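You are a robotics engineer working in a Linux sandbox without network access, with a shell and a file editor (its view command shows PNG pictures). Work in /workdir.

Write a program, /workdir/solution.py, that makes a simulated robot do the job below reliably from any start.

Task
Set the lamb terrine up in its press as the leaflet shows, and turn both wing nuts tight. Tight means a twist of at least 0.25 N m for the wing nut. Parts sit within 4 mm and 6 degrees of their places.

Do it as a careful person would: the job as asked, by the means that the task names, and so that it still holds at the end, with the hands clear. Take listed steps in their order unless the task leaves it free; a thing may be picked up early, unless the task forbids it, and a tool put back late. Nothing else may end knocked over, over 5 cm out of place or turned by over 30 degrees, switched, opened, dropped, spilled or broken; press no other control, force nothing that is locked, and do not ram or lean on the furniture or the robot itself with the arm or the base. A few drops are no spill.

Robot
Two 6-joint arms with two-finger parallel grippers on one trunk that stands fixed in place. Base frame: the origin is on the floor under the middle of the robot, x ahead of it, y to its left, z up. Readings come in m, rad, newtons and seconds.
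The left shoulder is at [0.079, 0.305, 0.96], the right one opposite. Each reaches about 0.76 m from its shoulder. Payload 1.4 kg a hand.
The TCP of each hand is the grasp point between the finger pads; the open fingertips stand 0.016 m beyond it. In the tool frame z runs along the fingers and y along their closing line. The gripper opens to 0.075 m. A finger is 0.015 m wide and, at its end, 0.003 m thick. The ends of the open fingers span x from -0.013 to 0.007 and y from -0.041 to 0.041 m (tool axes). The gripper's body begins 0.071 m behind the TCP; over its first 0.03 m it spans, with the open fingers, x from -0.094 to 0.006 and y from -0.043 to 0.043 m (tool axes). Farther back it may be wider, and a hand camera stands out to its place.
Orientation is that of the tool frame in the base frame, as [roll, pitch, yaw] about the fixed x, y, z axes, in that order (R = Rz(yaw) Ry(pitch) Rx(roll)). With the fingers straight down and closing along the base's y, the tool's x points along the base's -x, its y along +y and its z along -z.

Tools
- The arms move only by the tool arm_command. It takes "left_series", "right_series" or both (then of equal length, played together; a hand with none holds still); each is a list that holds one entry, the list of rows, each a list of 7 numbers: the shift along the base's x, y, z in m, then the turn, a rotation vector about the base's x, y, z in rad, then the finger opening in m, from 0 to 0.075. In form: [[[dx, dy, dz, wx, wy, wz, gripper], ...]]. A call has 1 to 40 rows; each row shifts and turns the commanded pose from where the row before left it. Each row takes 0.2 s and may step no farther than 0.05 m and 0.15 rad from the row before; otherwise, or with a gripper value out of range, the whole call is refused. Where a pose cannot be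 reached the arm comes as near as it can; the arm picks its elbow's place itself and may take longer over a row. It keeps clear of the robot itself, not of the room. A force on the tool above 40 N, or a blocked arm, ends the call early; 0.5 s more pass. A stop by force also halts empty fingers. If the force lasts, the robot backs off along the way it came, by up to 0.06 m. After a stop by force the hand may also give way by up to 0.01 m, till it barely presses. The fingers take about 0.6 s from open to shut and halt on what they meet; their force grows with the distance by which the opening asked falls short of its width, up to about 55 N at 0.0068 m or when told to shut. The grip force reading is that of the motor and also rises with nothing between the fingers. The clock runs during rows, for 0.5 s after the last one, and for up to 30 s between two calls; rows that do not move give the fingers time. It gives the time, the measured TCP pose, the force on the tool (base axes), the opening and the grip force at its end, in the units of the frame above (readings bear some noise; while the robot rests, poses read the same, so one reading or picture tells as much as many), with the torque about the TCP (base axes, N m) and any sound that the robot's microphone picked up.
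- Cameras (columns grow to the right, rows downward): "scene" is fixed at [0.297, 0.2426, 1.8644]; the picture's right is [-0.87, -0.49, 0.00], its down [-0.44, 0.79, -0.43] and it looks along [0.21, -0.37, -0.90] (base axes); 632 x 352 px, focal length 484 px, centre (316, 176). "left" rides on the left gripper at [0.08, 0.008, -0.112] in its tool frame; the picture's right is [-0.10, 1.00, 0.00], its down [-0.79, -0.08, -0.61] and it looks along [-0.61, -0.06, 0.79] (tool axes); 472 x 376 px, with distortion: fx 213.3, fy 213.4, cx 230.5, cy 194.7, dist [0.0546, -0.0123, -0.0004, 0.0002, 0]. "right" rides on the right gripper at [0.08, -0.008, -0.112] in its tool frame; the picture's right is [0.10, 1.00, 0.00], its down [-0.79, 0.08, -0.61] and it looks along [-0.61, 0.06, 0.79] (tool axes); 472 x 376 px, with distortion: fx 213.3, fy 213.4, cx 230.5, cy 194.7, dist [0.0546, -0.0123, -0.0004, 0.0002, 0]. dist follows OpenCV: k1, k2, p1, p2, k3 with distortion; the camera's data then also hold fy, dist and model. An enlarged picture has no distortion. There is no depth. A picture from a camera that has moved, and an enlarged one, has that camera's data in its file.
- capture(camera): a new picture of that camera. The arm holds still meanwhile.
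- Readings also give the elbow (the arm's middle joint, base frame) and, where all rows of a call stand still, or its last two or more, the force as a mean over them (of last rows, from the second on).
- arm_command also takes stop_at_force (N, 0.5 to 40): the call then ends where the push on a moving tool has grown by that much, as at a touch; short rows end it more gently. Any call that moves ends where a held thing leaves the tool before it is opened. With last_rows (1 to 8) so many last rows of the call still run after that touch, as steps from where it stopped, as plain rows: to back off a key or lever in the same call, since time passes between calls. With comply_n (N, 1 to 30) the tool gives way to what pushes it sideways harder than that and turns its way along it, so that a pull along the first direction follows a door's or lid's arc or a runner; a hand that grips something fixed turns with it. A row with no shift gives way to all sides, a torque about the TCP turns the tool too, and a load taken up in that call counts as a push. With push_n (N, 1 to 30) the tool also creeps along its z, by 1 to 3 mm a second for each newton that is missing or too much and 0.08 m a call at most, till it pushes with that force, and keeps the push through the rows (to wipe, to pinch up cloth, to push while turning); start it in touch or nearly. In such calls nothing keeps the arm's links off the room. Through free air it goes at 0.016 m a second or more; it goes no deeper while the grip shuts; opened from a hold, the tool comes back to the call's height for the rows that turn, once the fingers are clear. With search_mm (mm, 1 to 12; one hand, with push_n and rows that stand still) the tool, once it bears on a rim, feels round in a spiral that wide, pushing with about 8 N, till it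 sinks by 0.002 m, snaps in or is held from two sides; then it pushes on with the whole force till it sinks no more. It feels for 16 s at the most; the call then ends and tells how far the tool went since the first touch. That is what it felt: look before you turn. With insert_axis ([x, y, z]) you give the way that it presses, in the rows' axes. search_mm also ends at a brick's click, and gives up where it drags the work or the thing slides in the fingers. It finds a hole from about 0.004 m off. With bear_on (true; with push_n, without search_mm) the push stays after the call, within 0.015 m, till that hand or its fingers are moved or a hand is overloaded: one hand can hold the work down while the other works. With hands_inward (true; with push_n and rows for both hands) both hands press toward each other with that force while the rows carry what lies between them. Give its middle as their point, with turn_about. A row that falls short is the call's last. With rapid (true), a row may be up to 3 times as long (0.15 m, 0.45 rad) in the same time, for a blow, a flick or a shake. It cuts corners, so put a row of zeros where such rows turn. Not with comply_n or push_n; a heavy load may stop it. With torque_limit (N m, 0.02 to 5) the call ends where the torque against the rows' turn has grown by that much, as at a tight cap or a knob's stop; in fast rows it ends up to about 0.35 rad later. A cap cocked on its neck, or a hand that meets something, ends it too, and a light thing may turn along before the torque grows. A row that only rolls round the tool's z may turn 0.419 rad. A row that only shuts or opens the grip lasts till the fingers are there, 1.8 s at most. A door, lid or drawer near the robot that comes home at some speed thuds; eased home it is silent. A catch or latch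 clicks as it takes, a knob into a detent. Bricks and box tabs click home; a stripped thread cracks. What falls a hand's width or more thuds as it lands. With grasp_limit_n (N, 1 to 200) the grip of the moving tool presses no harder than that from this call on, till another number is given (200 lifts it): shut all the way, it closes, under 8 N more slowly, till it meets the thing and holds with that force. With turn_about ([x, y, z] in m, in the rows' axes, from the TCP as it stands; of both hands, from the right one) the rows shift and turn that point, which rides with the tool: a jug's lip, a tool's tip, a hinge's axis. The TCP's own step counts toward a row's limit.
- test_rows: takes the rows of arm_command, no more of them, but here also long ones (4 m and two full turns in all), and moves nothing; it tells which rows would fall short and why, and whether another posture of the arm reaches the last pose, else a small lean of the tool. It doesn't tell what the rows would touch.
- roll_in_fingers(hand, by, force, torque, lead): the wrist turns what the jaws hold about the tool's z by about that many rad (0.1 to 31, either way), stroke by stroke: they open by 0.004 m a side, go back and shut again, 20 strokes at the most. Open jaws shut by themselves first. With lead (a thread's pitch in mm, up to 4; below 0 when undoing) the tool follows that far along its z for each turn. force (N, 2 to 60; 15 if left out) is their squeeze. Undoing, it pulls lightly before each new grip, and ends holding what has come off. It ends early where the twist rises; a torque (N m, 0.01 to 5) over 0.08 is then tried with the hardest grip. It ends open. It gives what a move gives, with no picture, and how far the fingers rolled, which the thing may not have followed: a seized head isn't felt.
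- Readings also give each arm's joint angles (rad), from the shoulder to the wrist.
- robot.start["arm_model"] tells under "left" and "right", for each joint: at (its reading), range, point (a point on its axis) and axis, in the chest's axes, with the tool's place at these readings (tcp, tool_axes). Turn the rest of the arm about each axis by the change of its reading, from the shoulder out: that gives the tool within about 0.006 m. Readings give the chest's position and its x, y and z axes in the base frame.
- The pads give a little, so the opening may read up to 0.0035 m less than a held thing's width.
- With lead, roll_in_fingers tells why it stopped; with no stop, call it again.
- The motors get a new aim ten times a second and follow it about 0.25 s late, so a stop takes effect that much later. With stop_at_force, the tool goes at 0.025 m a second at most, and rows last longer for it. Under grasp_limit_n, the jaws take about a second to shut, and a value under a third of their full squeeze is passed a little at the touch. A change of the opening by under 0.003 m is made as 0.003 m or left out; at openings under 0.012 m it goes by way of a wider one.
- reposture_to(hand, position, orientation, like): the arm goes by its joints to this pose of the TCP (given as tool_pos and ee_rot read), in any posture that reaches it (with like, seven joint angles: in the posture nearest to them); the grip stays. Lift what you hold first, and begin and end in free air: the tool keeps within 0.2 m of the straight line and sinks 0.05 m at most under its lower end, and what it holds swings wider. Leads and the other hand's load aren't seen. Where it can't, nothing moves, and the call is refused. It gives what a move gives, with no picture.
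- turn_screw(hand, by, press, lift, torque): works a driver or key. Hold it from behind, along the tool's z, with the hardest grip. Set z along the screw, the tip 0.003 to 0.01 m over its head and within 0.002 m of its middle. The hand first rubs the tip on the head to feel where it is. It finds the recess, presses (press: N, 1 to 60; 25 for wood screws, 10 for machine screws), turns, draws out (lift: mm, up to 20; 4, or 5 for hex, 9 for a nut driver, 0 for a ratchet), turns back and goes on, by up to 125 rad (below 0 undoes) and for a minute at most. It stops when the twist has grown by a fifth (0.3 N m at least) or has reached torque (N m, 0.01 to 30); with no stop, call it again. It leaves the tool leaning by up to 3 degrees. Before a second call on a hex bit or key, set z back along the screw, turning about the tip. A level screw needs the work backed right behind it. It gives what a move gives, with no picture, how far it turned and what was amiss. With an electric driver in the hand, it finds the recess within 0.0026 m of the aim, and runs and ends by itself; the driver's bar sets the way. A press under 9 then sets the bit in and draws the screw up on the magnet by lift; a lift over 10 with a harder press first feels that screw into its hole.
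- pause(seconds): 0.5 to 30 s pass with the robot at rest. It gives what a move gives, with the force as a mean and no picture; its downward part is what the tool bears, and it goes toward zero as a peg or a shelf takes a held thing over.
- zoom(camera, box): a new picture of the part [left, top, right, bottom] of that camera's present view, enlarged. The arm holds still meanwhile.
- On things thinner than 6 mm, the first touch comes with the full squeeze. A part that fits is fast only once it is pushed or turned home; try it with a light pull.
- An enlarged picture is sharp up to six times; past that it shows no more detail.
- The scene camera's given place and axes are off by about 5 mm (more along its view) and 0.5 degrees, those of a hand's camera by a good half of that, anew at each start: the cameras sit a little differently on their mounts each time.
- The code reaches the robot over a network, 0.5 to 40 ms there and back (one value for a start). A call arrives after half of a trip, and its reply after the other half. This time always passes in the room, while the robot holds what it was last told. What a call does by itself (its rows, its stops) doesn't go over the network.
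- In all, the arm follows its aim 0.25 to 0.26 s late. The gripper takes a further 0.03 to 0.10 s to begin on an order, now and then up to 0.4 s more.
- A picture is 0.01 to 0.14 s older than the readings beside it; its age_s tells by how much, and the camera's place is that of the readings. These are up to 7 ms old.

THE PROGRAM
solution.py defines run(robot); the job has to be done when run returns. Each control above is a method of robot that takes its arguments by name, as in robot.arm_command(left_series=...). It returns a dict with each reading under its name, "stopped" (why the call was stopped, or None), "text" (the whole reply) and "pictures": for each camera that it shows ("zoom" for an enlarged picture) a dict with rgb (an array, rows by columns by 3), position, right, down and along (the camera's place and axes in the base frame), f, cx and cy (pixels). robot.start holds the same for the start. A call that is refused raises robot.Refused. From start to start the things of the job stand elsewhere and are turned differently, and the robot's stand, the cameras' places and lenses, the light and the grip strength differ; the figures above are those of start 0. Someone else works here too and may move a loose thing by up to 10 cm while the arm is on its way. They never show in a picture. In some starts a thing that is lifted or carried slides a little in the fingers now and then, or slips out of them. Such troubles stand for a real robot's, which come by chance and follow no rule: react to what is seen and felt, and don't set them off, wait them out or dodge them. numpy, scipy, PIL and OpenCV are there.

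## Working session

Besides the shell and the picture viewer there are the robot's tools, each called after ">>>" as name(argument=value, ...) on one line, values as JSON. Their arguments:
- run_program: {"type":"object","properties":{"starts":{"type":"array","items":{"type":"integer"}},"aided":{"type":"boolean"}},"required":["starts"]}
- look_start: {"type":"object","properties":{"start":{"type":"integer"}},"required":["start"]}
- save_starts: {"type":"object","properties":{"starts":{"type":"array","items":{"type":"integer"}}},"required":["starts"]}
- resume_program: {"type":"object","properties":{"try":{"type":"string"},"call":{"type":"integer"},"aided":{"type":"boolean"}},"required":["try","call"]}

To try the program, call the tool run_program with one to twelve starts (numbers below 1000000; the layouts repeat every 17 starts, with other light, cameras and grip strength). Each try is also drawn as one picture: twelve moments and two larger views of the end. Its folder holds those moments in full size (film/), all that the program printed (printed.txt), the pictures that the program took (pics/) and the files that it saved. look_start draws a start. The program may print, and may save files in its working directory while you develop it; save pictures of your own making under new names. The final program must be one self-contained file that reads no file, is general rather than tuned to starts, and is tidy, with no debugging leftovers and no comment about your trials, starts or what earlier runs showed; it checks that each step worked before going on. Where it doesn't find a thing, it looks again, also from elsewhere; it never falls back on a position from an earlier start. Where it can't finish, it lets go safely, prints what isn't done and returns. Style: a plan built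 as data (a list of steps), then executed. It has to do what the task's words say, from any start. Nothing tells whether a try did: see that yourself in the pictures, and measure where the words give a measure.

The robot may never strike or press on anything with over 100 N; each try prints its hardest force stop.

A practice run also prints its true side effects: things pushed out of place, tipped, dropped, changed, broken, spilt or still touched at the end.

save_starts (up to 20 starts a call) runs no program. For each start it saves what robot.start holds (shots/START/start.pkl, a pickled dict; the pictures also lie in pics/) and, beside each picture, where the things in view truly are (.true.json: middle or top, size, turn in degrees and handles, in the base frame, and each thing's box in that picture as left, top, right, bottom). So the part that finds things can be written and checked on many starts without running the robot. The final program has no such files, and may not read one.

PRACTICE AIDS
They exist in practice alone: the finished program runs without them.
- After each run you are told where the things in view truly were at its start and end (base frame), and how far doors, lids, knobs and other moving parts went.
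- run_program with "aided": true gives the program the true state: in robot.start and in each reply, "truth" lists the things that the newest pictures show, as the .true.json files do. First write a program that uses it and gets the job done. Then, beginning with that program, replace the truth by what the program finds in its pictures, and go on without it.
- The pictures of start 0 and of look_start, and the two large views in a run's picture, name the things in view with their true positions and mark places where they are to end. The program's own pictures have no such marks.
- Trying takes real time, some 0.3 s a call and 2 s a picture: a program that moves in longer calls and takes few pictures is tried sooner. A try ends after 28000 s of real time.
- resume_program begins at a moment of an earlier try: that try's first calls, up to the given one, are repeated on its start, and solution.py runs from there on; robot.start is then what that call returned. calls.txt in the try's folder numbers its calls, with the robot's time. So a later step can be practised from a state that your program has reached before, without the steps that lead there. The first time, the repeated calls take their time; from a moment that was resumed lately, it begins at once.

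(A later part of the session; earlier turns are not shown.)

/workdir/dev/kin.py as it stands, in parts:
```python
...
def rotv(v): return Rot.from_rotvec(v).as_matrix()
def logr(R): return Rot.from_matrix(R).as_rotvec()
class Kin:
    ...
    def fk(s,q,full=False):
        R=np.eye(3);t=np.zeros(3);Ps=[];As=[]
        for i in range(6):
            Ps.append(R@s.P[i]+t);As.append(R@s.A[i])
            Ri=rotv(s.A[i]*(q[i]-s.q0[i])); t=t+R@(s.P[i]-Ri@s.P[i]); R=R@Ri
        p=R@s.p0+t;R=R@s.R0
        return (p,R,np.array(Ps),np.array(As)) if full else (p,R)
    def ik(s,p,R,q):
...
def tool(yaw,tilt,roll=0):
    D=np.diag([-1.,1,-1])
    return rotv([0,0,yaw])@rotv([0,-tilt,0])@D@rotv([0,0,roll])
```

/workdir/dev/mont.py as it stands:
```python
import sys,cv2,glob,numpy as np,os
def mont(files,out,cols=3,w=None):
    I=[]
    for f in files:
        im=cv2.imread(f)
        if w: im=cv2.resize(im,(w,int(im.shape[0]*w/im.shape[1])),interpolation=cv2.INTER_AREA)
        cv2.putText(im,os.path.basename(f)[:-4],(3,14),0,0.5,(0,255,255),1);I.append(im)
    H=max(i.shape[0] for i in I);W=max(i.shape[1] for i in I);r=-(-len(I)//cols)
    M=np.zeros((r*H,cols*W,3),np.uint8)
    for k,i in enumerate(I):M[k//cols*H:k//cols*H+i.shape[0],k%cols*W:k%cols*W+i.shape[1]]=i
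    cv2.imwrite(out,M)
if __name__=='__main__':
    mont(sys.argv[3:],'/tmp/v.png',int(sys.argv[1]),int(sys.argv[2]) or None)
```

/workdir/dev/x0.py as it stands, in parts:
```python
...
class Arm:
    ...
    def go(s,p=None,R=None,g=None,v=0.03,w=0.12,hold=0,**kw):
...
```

View /tmp/v.png

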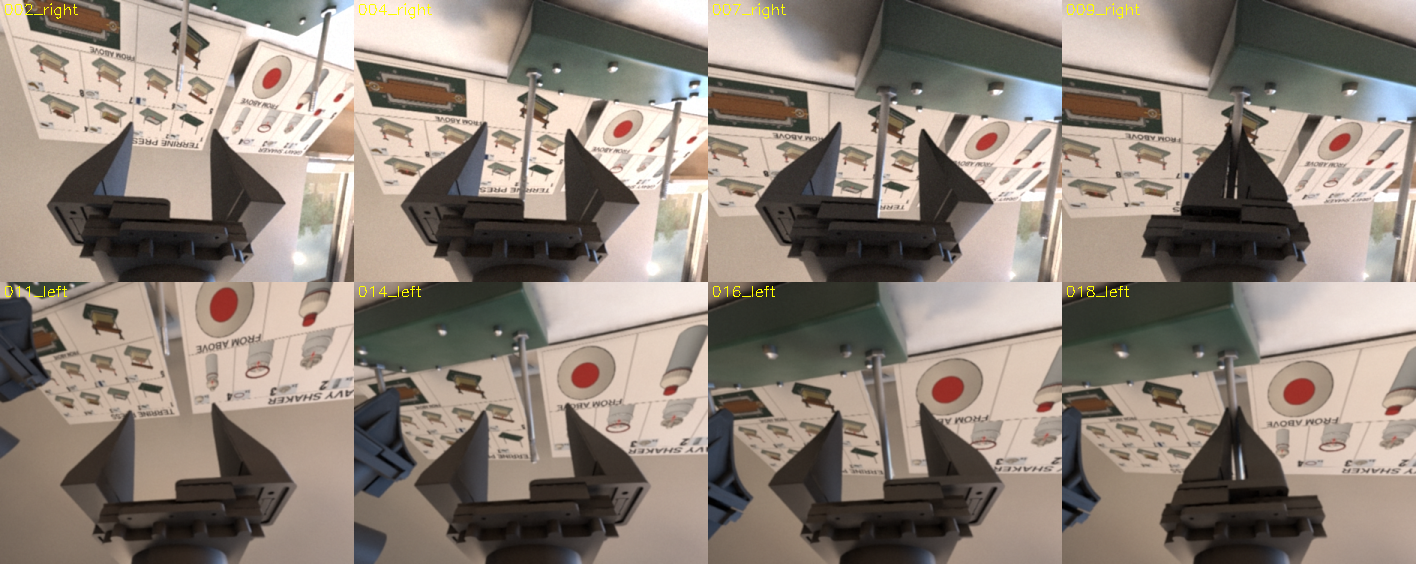

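```bash
cd /workdir
python3 - <<'E'
import json,glob
seen={}
for s in range(17):
  for f in glob.glob(f'shots/{s}/pics/*.true.json'):
    for t in json.load(open(f))['things']:
        if t['name'] not in seen: seen[t['name']]=1;print(s,t['name'],t['centre'],t['size'],t['yaw'],t['foot_top_z'])
E
cat > dev/e3.py <<'E'
def truth(d,name):
    return [t for t in d['truth'] if t['name']==name]
def cam(p): return np.array(p['position']),np.array([p['right'],p['down'],p['along']]).T
def run(robot):
    R=Arm(robot,'right');L=Arm(robot,'left')
    L.go([0.2,0.45,1.0],tool(0.3,0))
    c,C=cam(robot.start['pictures']['right']);ce=R.R.T@(c-R.p);Ce=R.R.T@C
    S=robot.start
    def shot(X,T,dist,size,v=-0.25,u=0):
        ray=T@Ce@np.array([u,v,1]);ray/=np.linalg.norm(ray)
        p=np.array(X)-dist*ray-T@ce
        q,e=R.K.ik(p,T,R.q)
        if e>1e-3 or p[2]<0.80: print('skip',X,p,e);return
        R.go([*R.cp[:2],max(R.cp[2],p[2],0.95 if X[0]>0.5 else 0.86)]);R.go([*p[:2],R.cp[2]],T);R.go(p)
        c,C=cam(robot.capture(camera='right')['pictures']['right']);x=C.T@(X-c);uv=x[:2]/x[2]*213.3+[230.5,194.7];h=max(40,size/dist*213.3/2+12)
        robot.zoom(camera='right',box=[int(uv[0]-h),int(uv[1]-h*.8),int(uv[0]+h),int(uv[1]+h*.8)])
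    for t in truth(S,'wing nut'):
        for T in(tool(0,-0.25),tool(0.9,0.2),tool(-0.7,0.45)):shot(t['centre'],T,0.2,0.05)
    for n in('press spring','thick washer'):
        for T in(tool(0,0),tool(0.9,0.4)):shot(truth(S,n)[0]['centre'],T,0.19,0.04)
    for n,d in(('pressing plate',0.25),('terrine mould',0.27),('drip pan',0.3)):
        for T in(tool(0.5,0.3),tool(1.2,0.6)):shot(truth(S,n)[0]['centre'],T,d,0.19)
    shot([0.568,-0.278,0.89],tool(0,0.9),0.2,0.05)
    shot([0.568,-0.278,0.755],tool(0,0.6),0.33,0.08)
    shot([0.448,-0.28,0.755],tool(0,0.0),0.2,0.08)
    R.go([*R.cp[:2],1.0]);R.go([0.33,-0.1,0.95],tool(0,0,1.57));
    L.go([0.3,0.2,0.95],tool(-1.3,0.9));robot.capture(camera='left')
    R.go(None,tool(0,0,0));robot.capture(camera='left');robot.zoom(camera='left',box=[130,60,330,220])
    R.go(g=0.0,hold=3);robot.capture(camera='left');robot.zoom(camera='right',box=[180,130,280,210])
E
cat dev/kin.py dev/x0.py dev/e3.py > solution.py
```

```text
0 press base [0.739, -0.085, 0.816] [0.26, 0.125, 0.172] -97.0 [0.73, 0.902]
0 drip pan [0.57, 0.065, 0.748] [0.175, 0.089, 0.016] -90.0 [0.74, 0.756]
0 terrine mould [0.474, 0.037, 0.77] [0.15, 0.058, 0.06] 93.0 [0.74, 0.8]
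0 pressing plate [0.515, -0.077, 0.758] [0.142, 0.05, 0.036] 0.0 [0.74, 0.776]
0 press beam [0.583, -0.275, 0.748] [0.25, 0.03, 0.016] -90.0 [0.74, 0.756]
0 press spring [0.625, -0.139, 0.745] [0.019, 0.018, 0.03] -56.0 [0.73, 0.76]
0 thick washer [0.515, -0.31, 0.749] [0.025, 0.024, 0.003] 90.0 [0.748, 0.751]
0 wing nut [0.413, -0.129, 0.742] [0.043, 0.016, 0.02] -114.0 [0.734, 0.75]
0 spout cap [0.442, 0.31, 0.748] [0.029, 0.029, 0.017] 90.0 [0.74, 0.757]
0 goat cheese round [0.417, 0.523, 0.748] [0.04, 0.04, 0.016] 90.0 [0.74, 0.756]
0 mixing wheel [0.442, 0.225, 0.754] [0.046, 0.044, 0.028] 90.0 [0.74, 0.768]
0 shaker lid [0.527, 0.318, 0.766] [0.06, 0.06, 0.053] 90.0 [0.74, 0.793]
0 drying board [0.487, 0.27, 0.739] [0.175, 0.165, 0.018] -90.0 [0.73, 0.748]
1 press parts board [0.412, -0.222, 0.743] [0.27, 0.2, 0.026] -91.0 [0.73, 0.756]
2 sealing ring [0.427, 0.325, 0.75] [0.06, 0.06, 0.004] 90.0 [0.748, 0.752]
3 mould board [0.358, 0.177, 0.735] [0.27, 0.22, 0.01] -91.0 [0.73, 0.74]
3 wooden tray [0.41, -0.405, 0.747] [0.24, 0.305, 0.035] -90.0 [0.73, 0.765]
Traceback (most recent call last):
  File "<stdin>", line 6, in <module>
KeyError: 'size'
```

>>> run_program(starts=[5], aided=true)

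```text
start 5: the program ran to its end; ended at 95 s after 106 calls; force stops 0; side effects: none; picture: runs/005_start5/film.png
truly, at the start (base frame, m): press base middle [0.568, -0.168, 0.816], turned -90.0 degrees; drip pan middle [0.416, 0.165, 0.748], turned -89.0 degrees; terrine mould middle [0.278, 0.162, 0.77], turned 88.0 degrees; pressing plate middle [0.362, 0.022, 0.758], turned 1.0 degrees; press beam middle [0.448, -0.177, 0.748], turned -90.0 degrees; press spring middle [0.39, -0.058, 0.755], turned 63.0 degrees; thick washer middle [0.38, -0.212, 0.749], turned 90.0 degrees; press spring middle [0.504, -0.009, 0.745], turned -79.0 degrees; thick washer middle [0.38, -0.272, 0.749], turned 90.0 degrees; wing nut middle [0.277, -0.027, 0.74], turned 21.0 degrees; wing nut middle [0.267, -0.287, 0.739], turned -18.0 degrees; mould board middle [0.361, 0.124, 0.735], turned -89.0 degrees; press parts board middle [0.38, -0.177, 0.743], turned -90.0 degrees; tea towel middle [0.388, -0.479, 0.759], its own corners [[0.537, -0.434, 0.737], [0.4, -0.457, 0.737], [0.268, -0.553, 0.748], [0.359, -0.492, 0.788]], 19% lying open; wooden tray middle [0.41, -0.455, 0.747], turned -90.0 degrees; mixing wheel middle [0.292, 0.325, 0.754], turned 90.0 degrees
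truly, at the end (base frame, m): press base middle [0.568, -0.168, 0.816], turned -90.0 degrees; drip pan middle [0.416, 0.165, 0.748], turned -89.0 degrees; terrine mould middle [0.278, 0.162, 0.77], turned 88.0 degrees; pressing plate middle [0.362, 0.022, 0.758], turned 1.0 degrees; press beam middle [0.448, -0.177, 0.748], turned -90.0 degrees; press spring middle [0.39, -0.058, 0.755], turned 63.0 degrees; thick washer middle [0.38, -0.212, 0.749], turned 90.0 degrees; press spring middle [0.504, -0.009, 0.745], turned -79.0 degrees; thick washer middle [0.38, -0.272, 0.749], turned 90.0 degrees; wing nut middle [0.277, -0.027, 0.74], turned 21.0 degrees; wing nut middle [0.267, -0.287, 0.739], turned -18.0 degrees; press parts board middle [0.38, -0.177, 0.743], turned -90.0 degrees; mixing wheel middle [0.292, 0.325, 0.754], turned 90.0 degrees; mould board middle [0.361, 0.124, 0.735], turned -89.0 degrees; sealing ring middle [0.377, 0.325, 0.75], turned 90.0 degrees; shaker beaker middle [0.48, 0.32, 0.796], turned -90.0 degrees
 4.625  -30.1241  -2.7352] [-10.97 -10.55  52.52] F [-2.6 -2.7 -0.2] M [ 0.   -0.05  0.03] gap 0.0749 0.1 None []
r t=70.0 rt=0.7 cmd [0.3741 0.0466 0.8596] err [  6.225  -29.2241   4.6737] [-10.76 -11.39  52.34] F [-0.1  0.3  1.8] M [-0.05  0.03 -0.04] gap 0.0749 0.1 None []
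r t=71.5 rt=0.8 cmd [0.3741 0.0466 0.95  ] err [  4.625  -31.9241  -4.6   ] [-10.96 -10.56  52.63] F [-0.9 -1.5 -2.2] M [ 0.02 -0.06 -0.01] gap 0.0749 0.1 None []
r t=74.4 rt=1.8 cmd [ 0.5117 -0.2778  0.95  ] err [  2.3742 -26.3038   2.    ] [-29.12   6.07  46.68] F [1.6 0.3 0.4] M [-0.03  0.1   0.03] gap 0.0749 0.0 None []
r t=75.1 rt=0.6 cmd [ 0.5117 -0.2778  0.9341] err [  5.6742 -26.1038   5.3792] [-29.39   5.43  46.46] F [ 1.  -1.   2.1] M [-0.03  0.09  0.02] gap 0.0749 0.0 None []
r t=75.9 rt=0.5 cmd [ 0.5117 -0.2778  0.95  ] err [  4.6742 -27.4038  -3.5   ] [-29.06   6.16  46.44] F [-1.3  0.1 -2.8] M [ 0.01 -0.08  0.01] gap 0.0749 0.1 None []
r t=77.3 rt=0.9 cmd [ 0.417 -0.283  0.95 ] err [  7.863  -27.0745  -0.2   ] [-13.99   6.19  52.85] F [4.9 0.2 1.1] M [ 0.   -0.03  0.02] gap 0.0749 0.1 None []
r t=78.4 rt=0.7 cmd [ 0.417  -0.283   0.8825] err [  6.363  -29.2745   6.12  ] [-14.28   5.74  52.76] F [ 2.5 -1.   1.7] M [ 0.04  0.08 -0.01] gap 0.0749 0.1 None []
r t=79.2 rt=0.5 cmd [ 0.417  -0.283   0.8825] err [  6.263  -29.3745   6.02  ] [-14.25   5.9   52.76] F [0.4 0.  1.5] M [ 0.02  0.03 -0.03] gap 0.0749 0.1 None []
r t=80.8 rt=1.0 cmd [ 0.4476 -0.2798  0.8825] err [  4.8196 -30.3038   1.42  ] [18.04  5.41 51.73] F [-2.5  0.4 -0.8] M [ 0.03 -0.08  0.06] gap 0.0749 0.1 None []
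r t=81.7 rt=0.7 cmd [ 0.4476 -0.2798  0.8265] err [  8.2196 -30.4038   5.0929] [18.04  5.41 51.73] F [ 0.9 -0.3  2.2] M [0.03 0.09 0.  ] gap 0.0749 0.1 None []
r t=83.0 rt=0.8 cmd [ 0.4476 -0.2798  1.    ] err [   7.7196  -30.4038 -111.8   ] [17.8   4.96 51.78] F [-8.8  0.8 -2.4] M [-0.03 -0.18  0.05] gap 0.0749 0.1 None []
r t=86.4 rt=2.0 cmd [ 0.33 -0.1   0.95] err [   5.8  -31.4 -106.7] [  5.95 -17.71  51.45] F [ 5.7  1.2 -0.2] M [0.02 0.08 0.06] gap 0.0749 0.1 None []
l t=89.9 rt=2.3 cmd [0.3  0.2  0.95] err [1.1 1.4 1.9] [ 0.73 -0.04  0.66] F [-0.9  1.   1. ] M [0.04 0.04 0.04] gap 0.0749 0.1 None []
r t=93.3 rt=2.1 cmd [ 0.33 -0.1   0.95] err [   4.9  -29.9 -105.9] [17.95  5.41 51.2 ] F [ 0.6  0.8 -0.9] M [ 0.06 -0.04 -0.05] gap 0.0749 0.1 None []
r t=95.3 rt=1.1 cmd [ 0.33 -0.1   0.95] err [   5.4  -30.3 -106. ] [18.    5.72 51.33] F [-0.9 -0.8  0.1] M [-0.04 -0.03 -0.01] gap 0.0 35.2 None []
```

```bash
cd /workdir; D=$(ls -d runs/*|tail -1); echo $D; grep skip $D/printed.txt; python3 dev/mont.py 4 0 $(ls $D/pics/*_zoom.png|head -12); cp /tmp/v.png /tmp/v2.png;  python3 dev/mont.py 4 0 $(ls $D/pics/*_zoom.png|tail -n +13) $(ls $D/pics/*_left.png|tail -3)
```

```text
runs/005_start5
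```

View /tmp/v2.png

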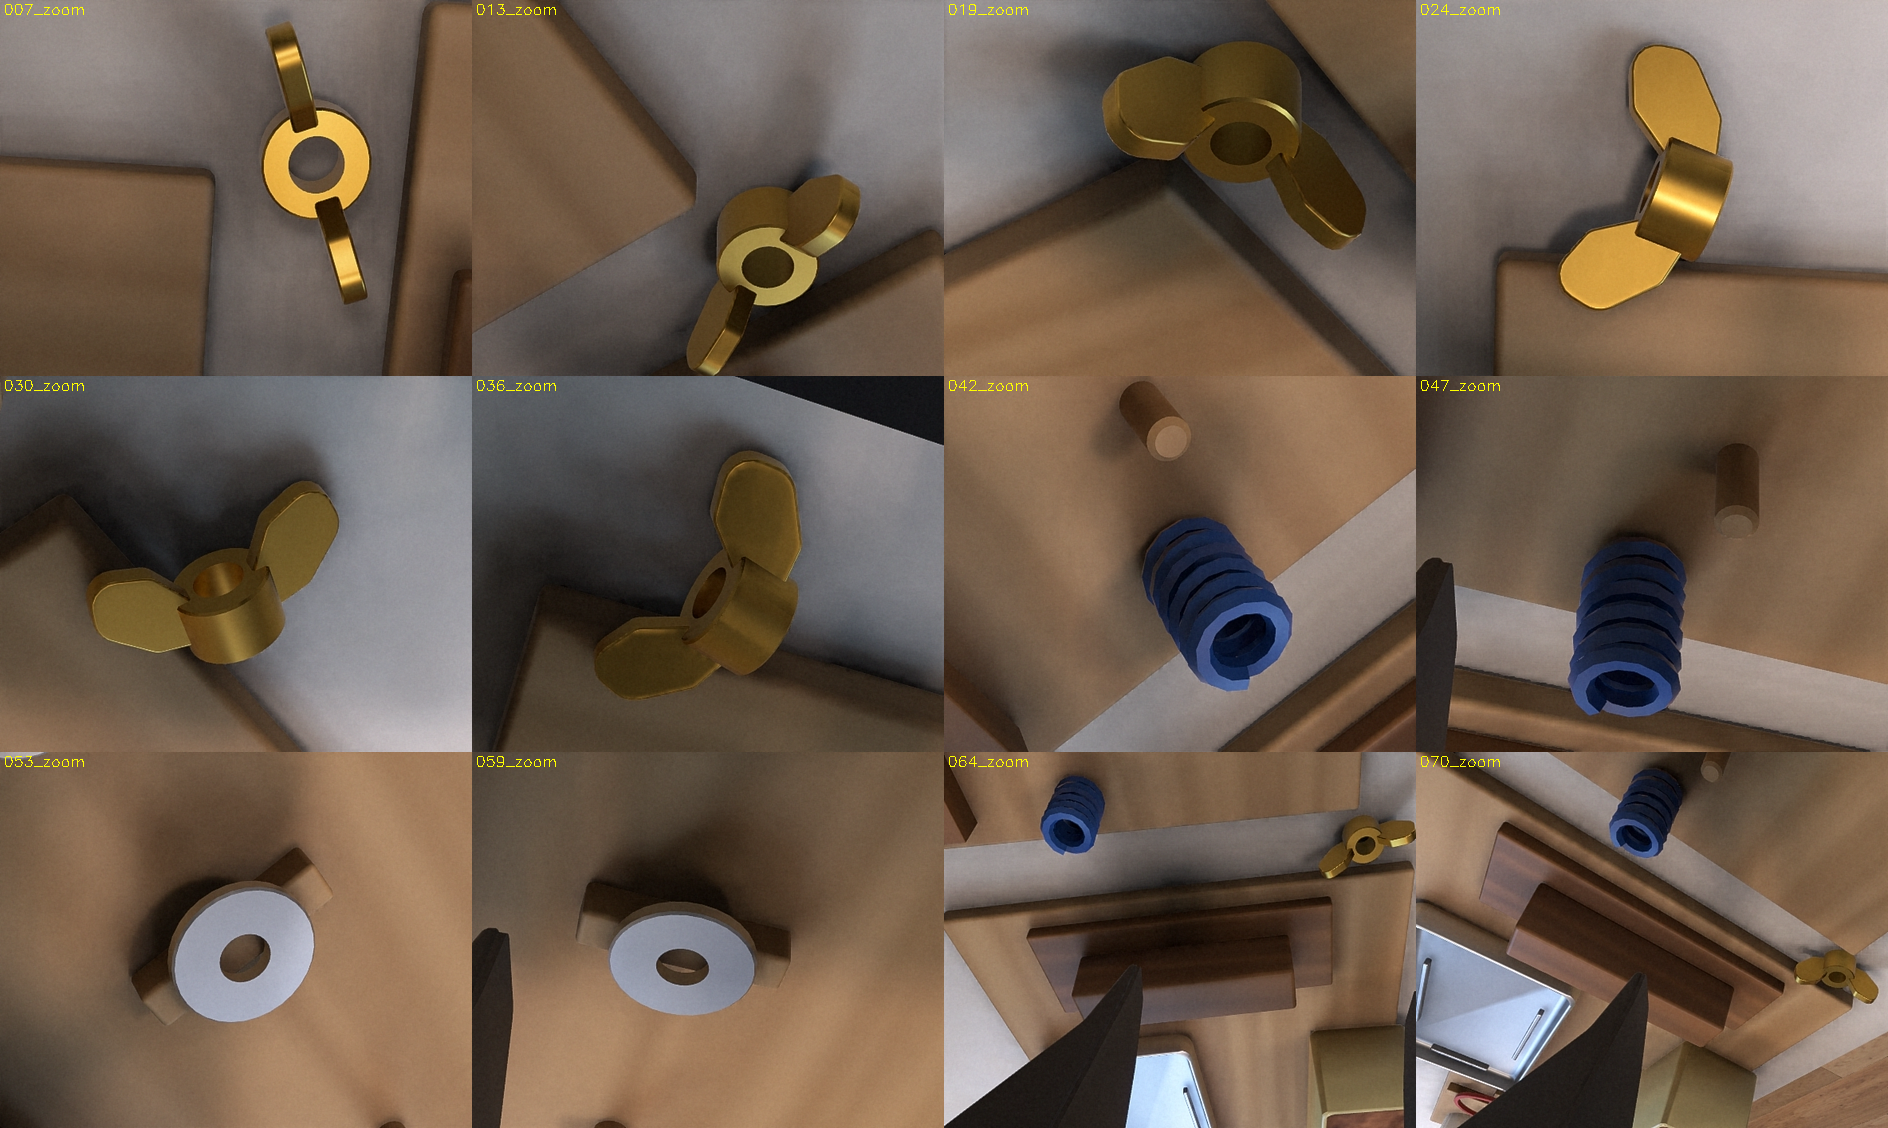

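View /tmp/v.png

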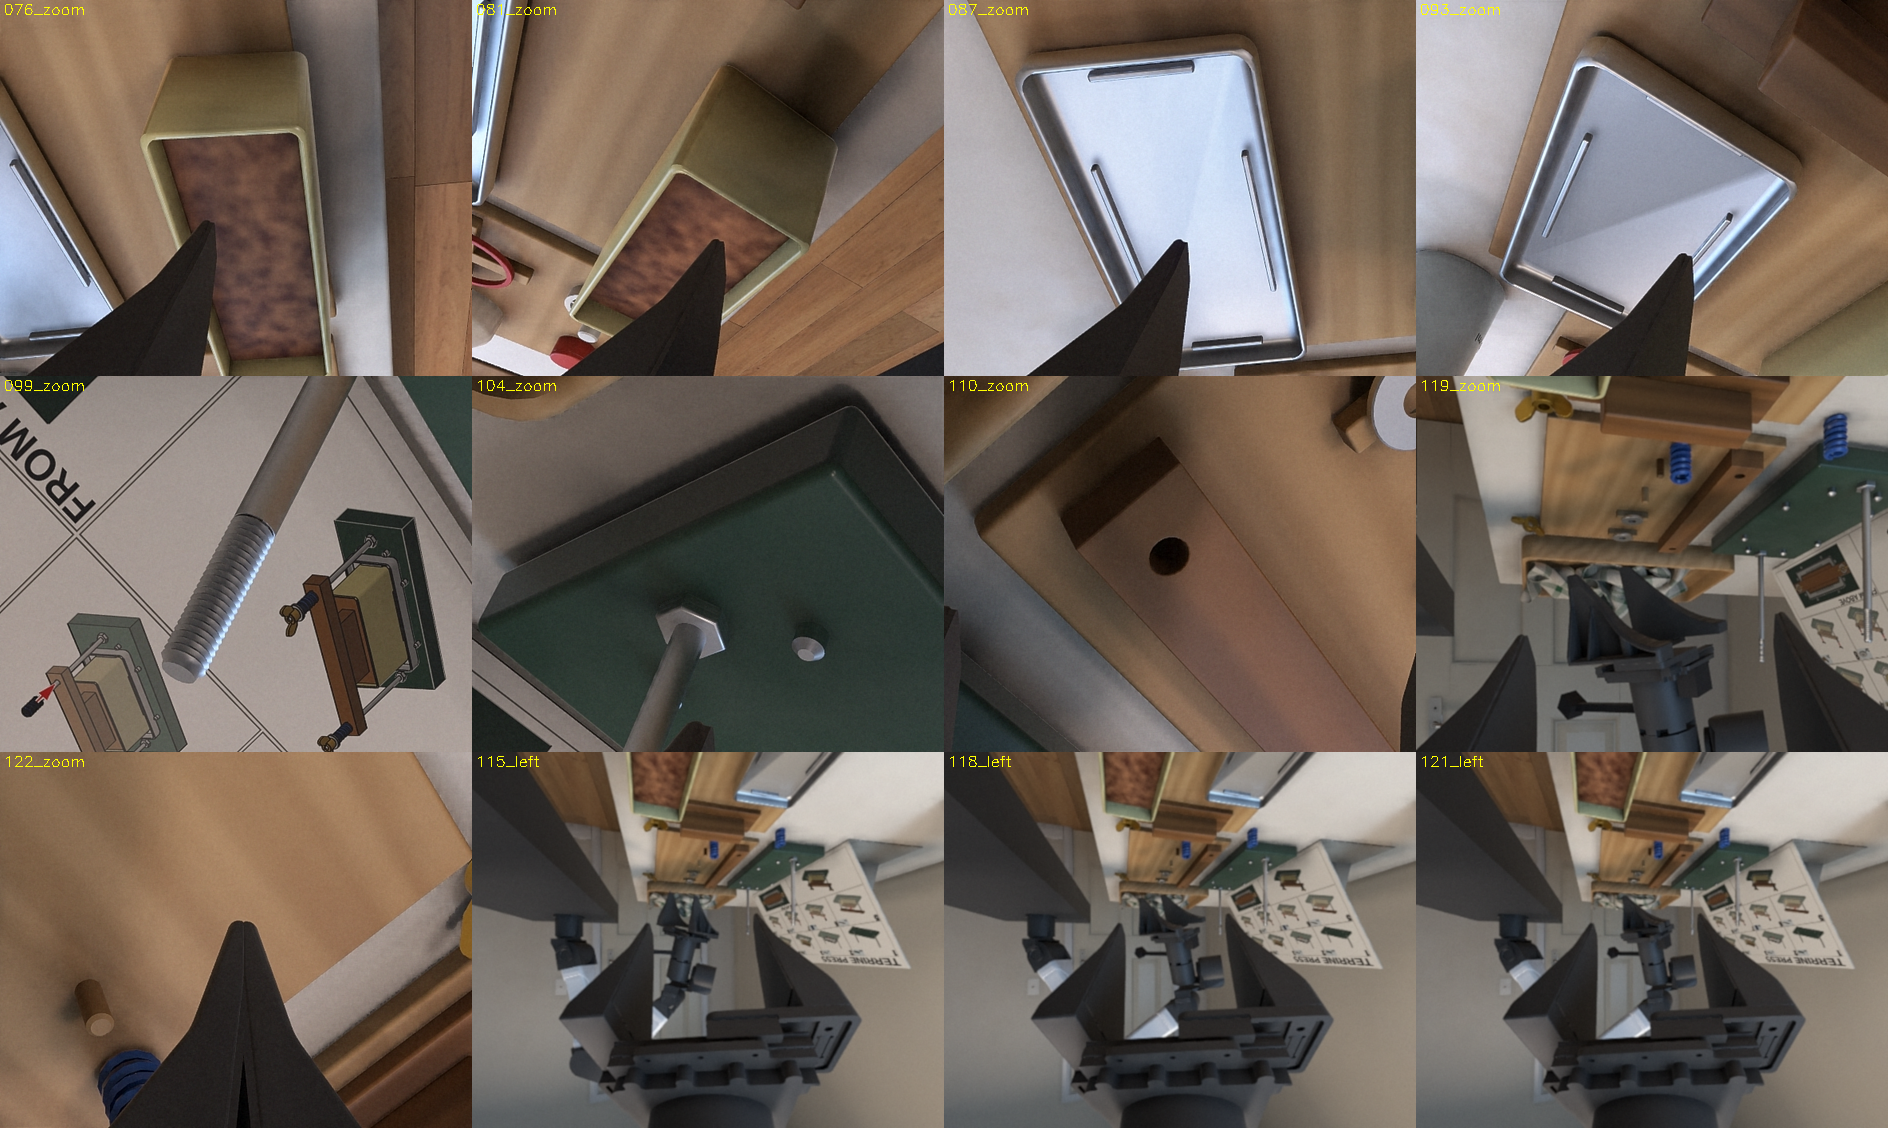

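```bash
cd /workdir; D=runs/005_start5; cut -c1-110 $D/printed.txt | head -16; ls $D; head -12 $D/calls.txt; cat $D/pics/006_right.json; ls $D/film
```

```text
l t=3.8 rt=2.1 cmd [0.2  0.45 1.  ] err [-0.5 -0.8  1.2] [ 0.14 -0.14 -0.2 ] F [2.6 1.3 1. ] M [0.08 0.01 0.06
r t=4.5 rt=0.4 cmd [ 0.271  -0.2862  0.9574] err [ 0.1 -0.1  0. ] [ 0.   -0.   -0.07] F [-0.2 -0.5  0.5] M [-0
r t=6.8 rt=1.3 cmd [ 0.2943 -0.0268  0.9574] err [ -0.1846 -10.8038  -0.1   ] [ 0.48 -1.32 -0.03] F [-3.6 -3.2
r t=8.4 rt=1.0 cmd [ 0.2943 -0.0268  0.8094] err [-1.4846 -8.4038  0.7121] [ 0.37 -1.2  -0.12] F [ 1.8 -0.1  2
r t=9.4 rt=0.6 cmd [ 0.2943 -0.0268  0.86  ] err [ -1.4846 -11.1038  -5.9   ] [-0.09 -0.63 -0.18] F [-0.8 -1. 
r t=11.7 rt=1.3 cmd [ 0.2678 -0.0383  0.86  ] err [-0.954  -9.9764 -2.    ] [ 0.59  0.   -0.58] F [4.  3.6 0.9
r t=12.7 rt=0.6 cmd [ 0.2678 -0.0383  0.81  ] err [ 0.746  -9.3764  2.5017] [ 0.93 -0.49 -0.32] F [0.2 1.1 1.5
r t=13.7 rt=0.6 cmd [ 0.2678 -0.0383  0.86  ] err [ -0.954  -12.0764  -3.6   ] [ 0.39 -0.06 -0.33] F [ 1.2  2.
r t=17.0 rt=1.9 cmd [ 0.2531 -0.0066  0.86  ] err [ -1.8533 -11.7365  -1.1   ] [-0.34 -0.69  0.17] F [-1.6 -4.
r t=17.9 rt=0.6 cmd [ 0.2531 -0.0066  0.8042] err [ 0.3467 -9.1365  4.2942] [ 0.08 -0.75 -0.11] F [-1.  -1.3  
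r t=19.0 rt=0.6 cmd [ 0.2531 -0.0066  0.86  ] err [ -1.5533 -11.2365  -3.3   ] [-0.58 -0.48  0.13] F [ 0.  -1.
r t=21.5 rt=1.5 cmd [ 0.2843 -0.2868  0.86  ] err [-2.5846 -7.6038  0.9   ] [ 0.09 -1.09  0.07] F [-5.9 -0.7 -
r t=22.4 rt=0.6 cmd [ 0.2843 -0.2868  0.8084] err [ 0.5154 -9.0038  2.5121] [ 0.09 -1.09 -0.05] F [-0.6 -0.3  
r t=23.4 rt=0.6 cmd [ 0.2843 -0.2868  0.86  ] err [-4.0846 -9.5038 -2.    ] [ 0.09 -0.34  0.  ] F [ 3.1  0.8 -
r t=25.8 rt=1.4 cmd [ 0.2578 -0.2983  0.86  ] err [-1.754  -9.9764  1.6   ] [ 0.72 -0.1  -0.29] F [0.3 1.2 0.6
r t=26.7 rt=0.6 cmd [ 0.2578 -0.2983  0.809 ] err [  0.346  -10.0764   1.9017] [ 0.61 -0.89 -0.09] F [-0.4 -0.
calls.txt
film
film.png
pics
printed.txt
solution.py
1 3.8 s arm_command
2 4.5 s arm_command
3 6.8 s arm_command
4 8.4 s arm_command
5 8.4 s capture
6 8.4 s zoom
7 9.4 s arm_command
8 11.7 s arm_command
9 12.7 s arm_command
10 12.7 s capture
11 12.7 s zoom
12 13.7 s arm_command
{"position": [0.2402, -0.0442, 0.9373], "right": [-0.0941, 0.9951, 0.0286], "down": [0.9049, 0.0735, 0.4192], "along": [0.4152, 0.0654, -0.9074], "f": 213.3, "cx": 230.5, "cy": 194.7, "fy": 213.4, "dist": [0.0546, -0.0123, -0.0004, 0.0002, 0], "model": "radial", "age_s": 0.03}00_0s.png
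01_13s.png
02_18s.png
03_30s.png
04_35s.png
05_47s.png
06_53s.png
07_64s.png
08_69s.png
09_81s.png
10_86s.png
11_95s.png
```

View /workdir/runs/005_start5/pics/119_zoom.png

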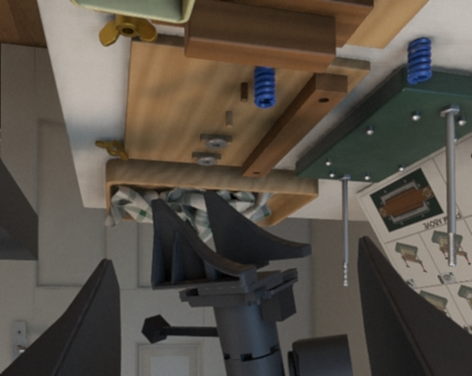

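```bash
cd /workdir
cat > dev/x1.py <<'E'
import time,pickle
np.set_printoptions(precision=4,suppress=True,linewidth=170)
LOG=[]
class Arm:
    def __init__(s,robot,h):
        s.r=robot;s.h=h;s.K=Kin(robot.start['arm_model'][h],np.array([0,0,.96]));s.read(robot.start);s.qc=s.q.copy();s.g=0.075
    def read(s,d):
        s.d=d;h=s.h
        s.p=np.array(d[h+'_tool_pos']);s.R=Rot.from_euler('xyz',d[h+'_ee_rot']).as_matrix()
        s.f=np.array(d[h+'_wrist_force']);s.m=np.array(d[h+'_moment']);s.gap=d[h+'_finger_gap'];s.gf=d[h+'_grip_force']
        s.q=s.K.ik(s.p,s.R,np.array(d[h+'_joint angles'])[[0,1,3,4,5,6]])[0]
    def goq(s,q,g=None,v=0.04,w=0.13,hold=1,**kw):
        if g is not None:s.g=g
        n=1
        while 1:
            Q=[s.K.fk(s.qc+(q-s.qc)*k/n) for k in range(n+1)]
            rows=np.array([[*(b[0]-a[0]),*logr(b[1]@a[1].T),s.g] for a,b in zip(Q,Q[1:])])
            if np.linalg.norm(rows[:,:3],axis=1).max()<=v and np.linalg.norm(rows[:,3:6],axis=1).max()<=w:break
            n+=1
        d=s.r.arm_command(**{s.h+'_series':[rows.tolist()+[[0,0,0,0,0,0,s.g]]*hold]},**kw);s.read(d)
        LOG.append(dict(k='move',h=s.h,q0=s.qc.copy(),qc=q.copy(),q=s.q.copy(),f=s.f,m=s.m));s.qc=q.copy()
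        if d['stopped'] or np.abs(s.q-q).max()>0.04:
            print('SHORT',q,s.q,d['stopped'],[l for l in d['text'].split('\n') if not l.startswith(('left_','right_','chest'))]);s.qc=s.q.copy()
        return d
    def go(s,p,R,**kw):
        q,e=s.K.ik(np.array(p,float),R,s.qc)
        if e>1e-4:print('noik',p);return
        return s.goq(q,**kw)
    def pic(s,box=None,cam=None):
        d=s.r.zoom(camera=cam or s.h,box=box) if box else s.r.capture(camera=cam or s.h)
        p=list(d['pictures'].values())[0];LOG.append(dict(k='pic',h=cam or s.h,pic=p,q=s.q.copy(),p=s.p,R=s.R,gap=s.gap,truth=d.get('truth')));return p
E
cat > dev/e4.py <<'E'
def run(robot):
    R=Arm(robot,'right');L=Arm(robot,'left');S=robot.start
    home={'left':([0.15,0.55,1.0],tool(0.9,0)),'right':([0.15,-0.55,1.0],tool(-0.9,0))}
    for A in(R,L):A.go(*home[A.h])
    p=R.pic(cam='scene');c=np.array(p['position']);C=np.array([p['right'],p['down'],p['along']]).T
    T={t['name']:t for t in S['truth']};b=np.array(T['press beam']['centre'])
    for X in(T['press base']['centre'],b+[-0.06,0,0],b+[-0.06,0.3,0],b+[-0.06,0.15,0]):
        x=C.T@(np.array(X)-c);uv=x[:2]/x[2]*p['f']+[p['cx'],p['cy']];h=0.17/x[2]*p['f']
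        R.pic([int(uv[0]-h),int(uv[1]-h),int(uv[0]+h),int(uv[1]+h)],'scene')
    rng=np.random.default_rng(1)
    for A,sg in((R,-1),(L,1)):
        n=0
        while n<36:
            p=np.array([rng.uniform(b[0]-0.15,b[0]+0.05),rng.uniform(-0.25,0.05) if sg<0 else rng.uniform(-0.03,0.27),rng.uniform(0.86,0.97)])
            if p[0]>b[0]-0.02:p[2]=max(p[2],0.93)
            Rr=rotv(np.r_[rng.uniform(-0.35,0.35),rng.uniform(-0.45,0.1),0])@tool(rng.uniform(-1.8,1.8),0)
            q,e=A.K.ik(p,Rr,A.qc)
            if e>1e-4 or (q<A.K.lim[:,0]+0.15).any() or (q>A.K.lim[:,1]-0.15).any() or q[2]<0.5:continue
            if min(A.K.fk(A.qc+(q-A.qc)*t)[0][2] for t in np.linspace(0,1,9))<0.855:continue
            A.goq(q);A.pic();n+=1
            if n%6==0:
                for k in range(3):
                    A.goq(q+rng.normal(0,0.02,6));A.pic()
        A.go([0.3,sg*0.3,1.0],tool(0,0));A.go(*home[A.h])
    R.go([0.36,-0.12,0.98],tool(0,0));L.go([0.36,0.06,1.02],tool(-1.57,0.95))
    for g,roll in((0.075,0),(0.0,0),(0.0,1.57),(0.075,1.57),(0.04,1.57),(0.075,-1.57)):
        R.go([0.36,-0.12,0.98],tool(0,0,roll),g=g,hold=3);L.pic();LOG[-1]['other']=(R.p,R.R,R.gap);R.pic(cam='scene')
    pickle.dump(dict(log=LOG,start={k:v for k,v in S.items()}),open('log.pkl','wb'))
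E
cat dev/kin.py dev/x1.py dev/e4.py > solution.py
```

```text
(no output)
```

>>> run_program(starts=[10,7], aided=true)

```text
start 10: the program ran to its end; ended at 291 s after 247 calls; force stops 0; side effects: none; picture: runs/006_start10/film.png
truly, at the start (base frame, m): press base middle [0.64, -0.028, 0.816], turned -92.0 degrees; drip pan middle [0.47, 0.165, 0.748], turned -90.0 degrees; terrine mould middle [0.355, 0.17, 0.77], turned -90.0 degrees; pressing plate middle [0.415, 0.023, 0.758], turned 0.0 degrees; press beam middle [0.485, -0.176, 0.748], turned -87.0 degrees; press spring middle [0.43, -0.032, 0.745], turned 9.0 degrees; thick washer middle [0.419, -0.214, 0.749], turned 93.0 degrees; press spring middle [0.541, -0.039, 0.739], turned 59.0 degrees; thick washer middle [0.422, -0.274, 0.749], turned 93.0 degrees; wing nut middle [0.363, -0.036, 0.739], turned -93.0 degrees; wing nut middle [0.37, -0.165, 0.748], turned -130.0 degrees; spout cap middle [0.342, 0.41, 0.748], turned 90.0 degrees; mixing wheel middle [0.342, 0.325, 0.754], turned 90.0 degrees; shaker lid middle [0.427, 0.418, 0.766], turned 90.0 degrees; drying board middle [0.387, 0.37, 0.739], turned -90.0 degrees; press parts board middle [0.417, -0.179, 0.743], turned -87.0 degrees
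truly, at the end (base frame, m): press base middle [0.64, -0.028, 0.816], turned -92.0 degrees; drip pan middle [0.47, 0.165, 0.748], turned -90.0 degrees; terrine mould middle [0.355, 0.17, 0.77], turned -90.0 degrees; pressing plate middle [0.415, 0.023, 0.758], turned 0.0 degrees; press beam middle [0.485, -0.176, 0.748], turned -87.0 degrees; press spring middle [0.43, -0.032, 0.745], turned 9.0 degrees; thick washer middle [0.419, -0.214, 0.749], turned 93.0 degrees; press spring middle [0.541, -0.039, 0.739], turned 59.0 degrees; thick washer middle [0.422, -0.274, 0.749], turned 93.0 degrees; wing nut middle [0.363, -0.036, 0.739], turned -93.0 degrees; wing nut middle [0.37, -0.165, 0.748], turned -130.0 degrees; press parts board middle [0.417, -0.179, 0.743], turned -87.0 degrees; mould board middle [0.415, 0.125, 0.735], turned -90.0 degrees; mixing wheel middle [0.342, 0.325, 0.754], turned 90.0 degrees; sealing ring middle [0.427, 0.325, 0.75], turned 90.0 degrees; shaker beaker middle [0.53, 0.32, 0.796], turned -90.0 degrees

start 7: the program ran to its end; ended at 283 s after 247 calls; force stops 0; side effects: none; picture: runs/006_start7/film.png
truly, at the start (base frame, m): press base middle [0.684, 0.059, 0.816], turned -88.0 degrees; drip pan middle [0.52, 0.215, 0.748], turned -90.0 degrees; terrine mould middle [0.405, 0.22, 0.77], turned -90.0 degrees; pressing plate middle [0.465, 0.073, 0.758], turned 0.0 degrees; press beam middle [0.533, -0.125, 0.748], turned -90.0 degrees; press spring middle [0.582, 0.023, 0.745], turned 1.0 degrees; thick washer middle [0.465, -0.16, 0.749], turned 90.0 degrees; press spring middle [0.486, -0.035, 0.755], turned 49.0 degrees; thick washer middle [0.465, -0.22, 0.749], turned 90.0 degrees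; wing nut middle [0.578, -0.17, 0.738], turned 91.0 degrees; wing nut middle [0.393, -0.032, 0.748], turned -13.0 degrees; spout cap middle [0.392, 0.46, 0.748], turned 90.0 degrees; mixing wheel middle [0.392, 0.375, 0.754], turned 90.0 degrees; drying board middle [0.437, 0.42, 0.739], turned -90.0 degrees; shaker lid middle [0.477, 0.468, 0.766], turned 90.0 degrees; sealing ring middle [0.477, 0.375, 0.75], turned 90.0 degrees
truly, at the end (base frame, m): press base middle [0.684, 0.059, 0.816], turned -88.0 degrees; drip pan middle [0.52, 0.215, 0.748], turned -90.0 degrees; terrine mould middle [0.405, 0.22, 0.77], turned -90.0 degrees; pressing plate middle [0.465, 0.073, 0.758], turned 0.0 degrees; press beam middle [0.533, -0.125, 0.748], turned -90.0 degrees; press spring middle [0.582, 0.023, 0.745], turned 1.0 degrees; thick washer middle [0.465, -0.16, 0.749], turned 90.0 degrees; press spring middle [0.486, -0.035, 0.755], turned 49.0 degrees; thick washer middle [0.465, -0.22, 0.749], turned 90.0 degrees; wing nut middle [0.578, -0.17, 0.738], turned 91.0 degrees; wing nut middle [0.393, -0.032, 0.748], turned -13.0 degrees; press parts board middle [0.465, -0.125, 0.743], turned -90.0 degrees; mould board middle [0.465, 0.175, 0.735], turned -90.0 degrees; tea towel middle [0.488, -0.429, 0.759], its own corners [[0.637, -0.384, 0.737], [0.5, -0.407, 0.737], [0.368, -0.503, 0.748], [0.459, -0.442, 0.788]], 19% lying open; wooden tray middle [0.51, -0.405, 0.747], turned -90.0 degrees; shaker beaker middle [0.58, 0.37, 0.796], turned -90.0 degrees
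SHORT [0.0026 0.8179 0.9053 1.2187 1.4854 1.4213] [0.0012 0.7927 0.9514 1.2024 1.4879 1.4192] None ['t: 130.8', "left joints allow a turn about the tool's z of: [0.873, -0.524]"]
SHORT [ 0.596   0.8643  1.0452  1.1316  1.4601 -1.1257] [ 0.5886  0.8978  0.9746  1.1701  1.4591 -1.1294] None ['t: 136.6', "left joints allow a turn about the tool's z of: [0.873, -3.316]"]
SHORT [0.2585 0.6746 1.1246 1.1065 1.7605 1.5399] [0.2612 0.6525 1.1657 1.083  1.7593 1.533 ] None ['t: 221.6', "left joints allow a turn about the tool's z of: [3.665, -0.349]"]
```

```bash
cd /workdir; ls runs runs/*_start10; D=$(ls -d runs/*|tail -1); python3 dev/mont.py 4 0 $(ls $D/pics/*_left.png|tail -6) $(ls $D/pics/*_right.png|head -7|tail -6)
```

```text
runs:
001_start0
003_start5
004_start12
005_start5
006_start10
006_start7

runs/006_start10:
calls.txt
film
film.png
log.pkl
pics
printed.txt
solution.py
```

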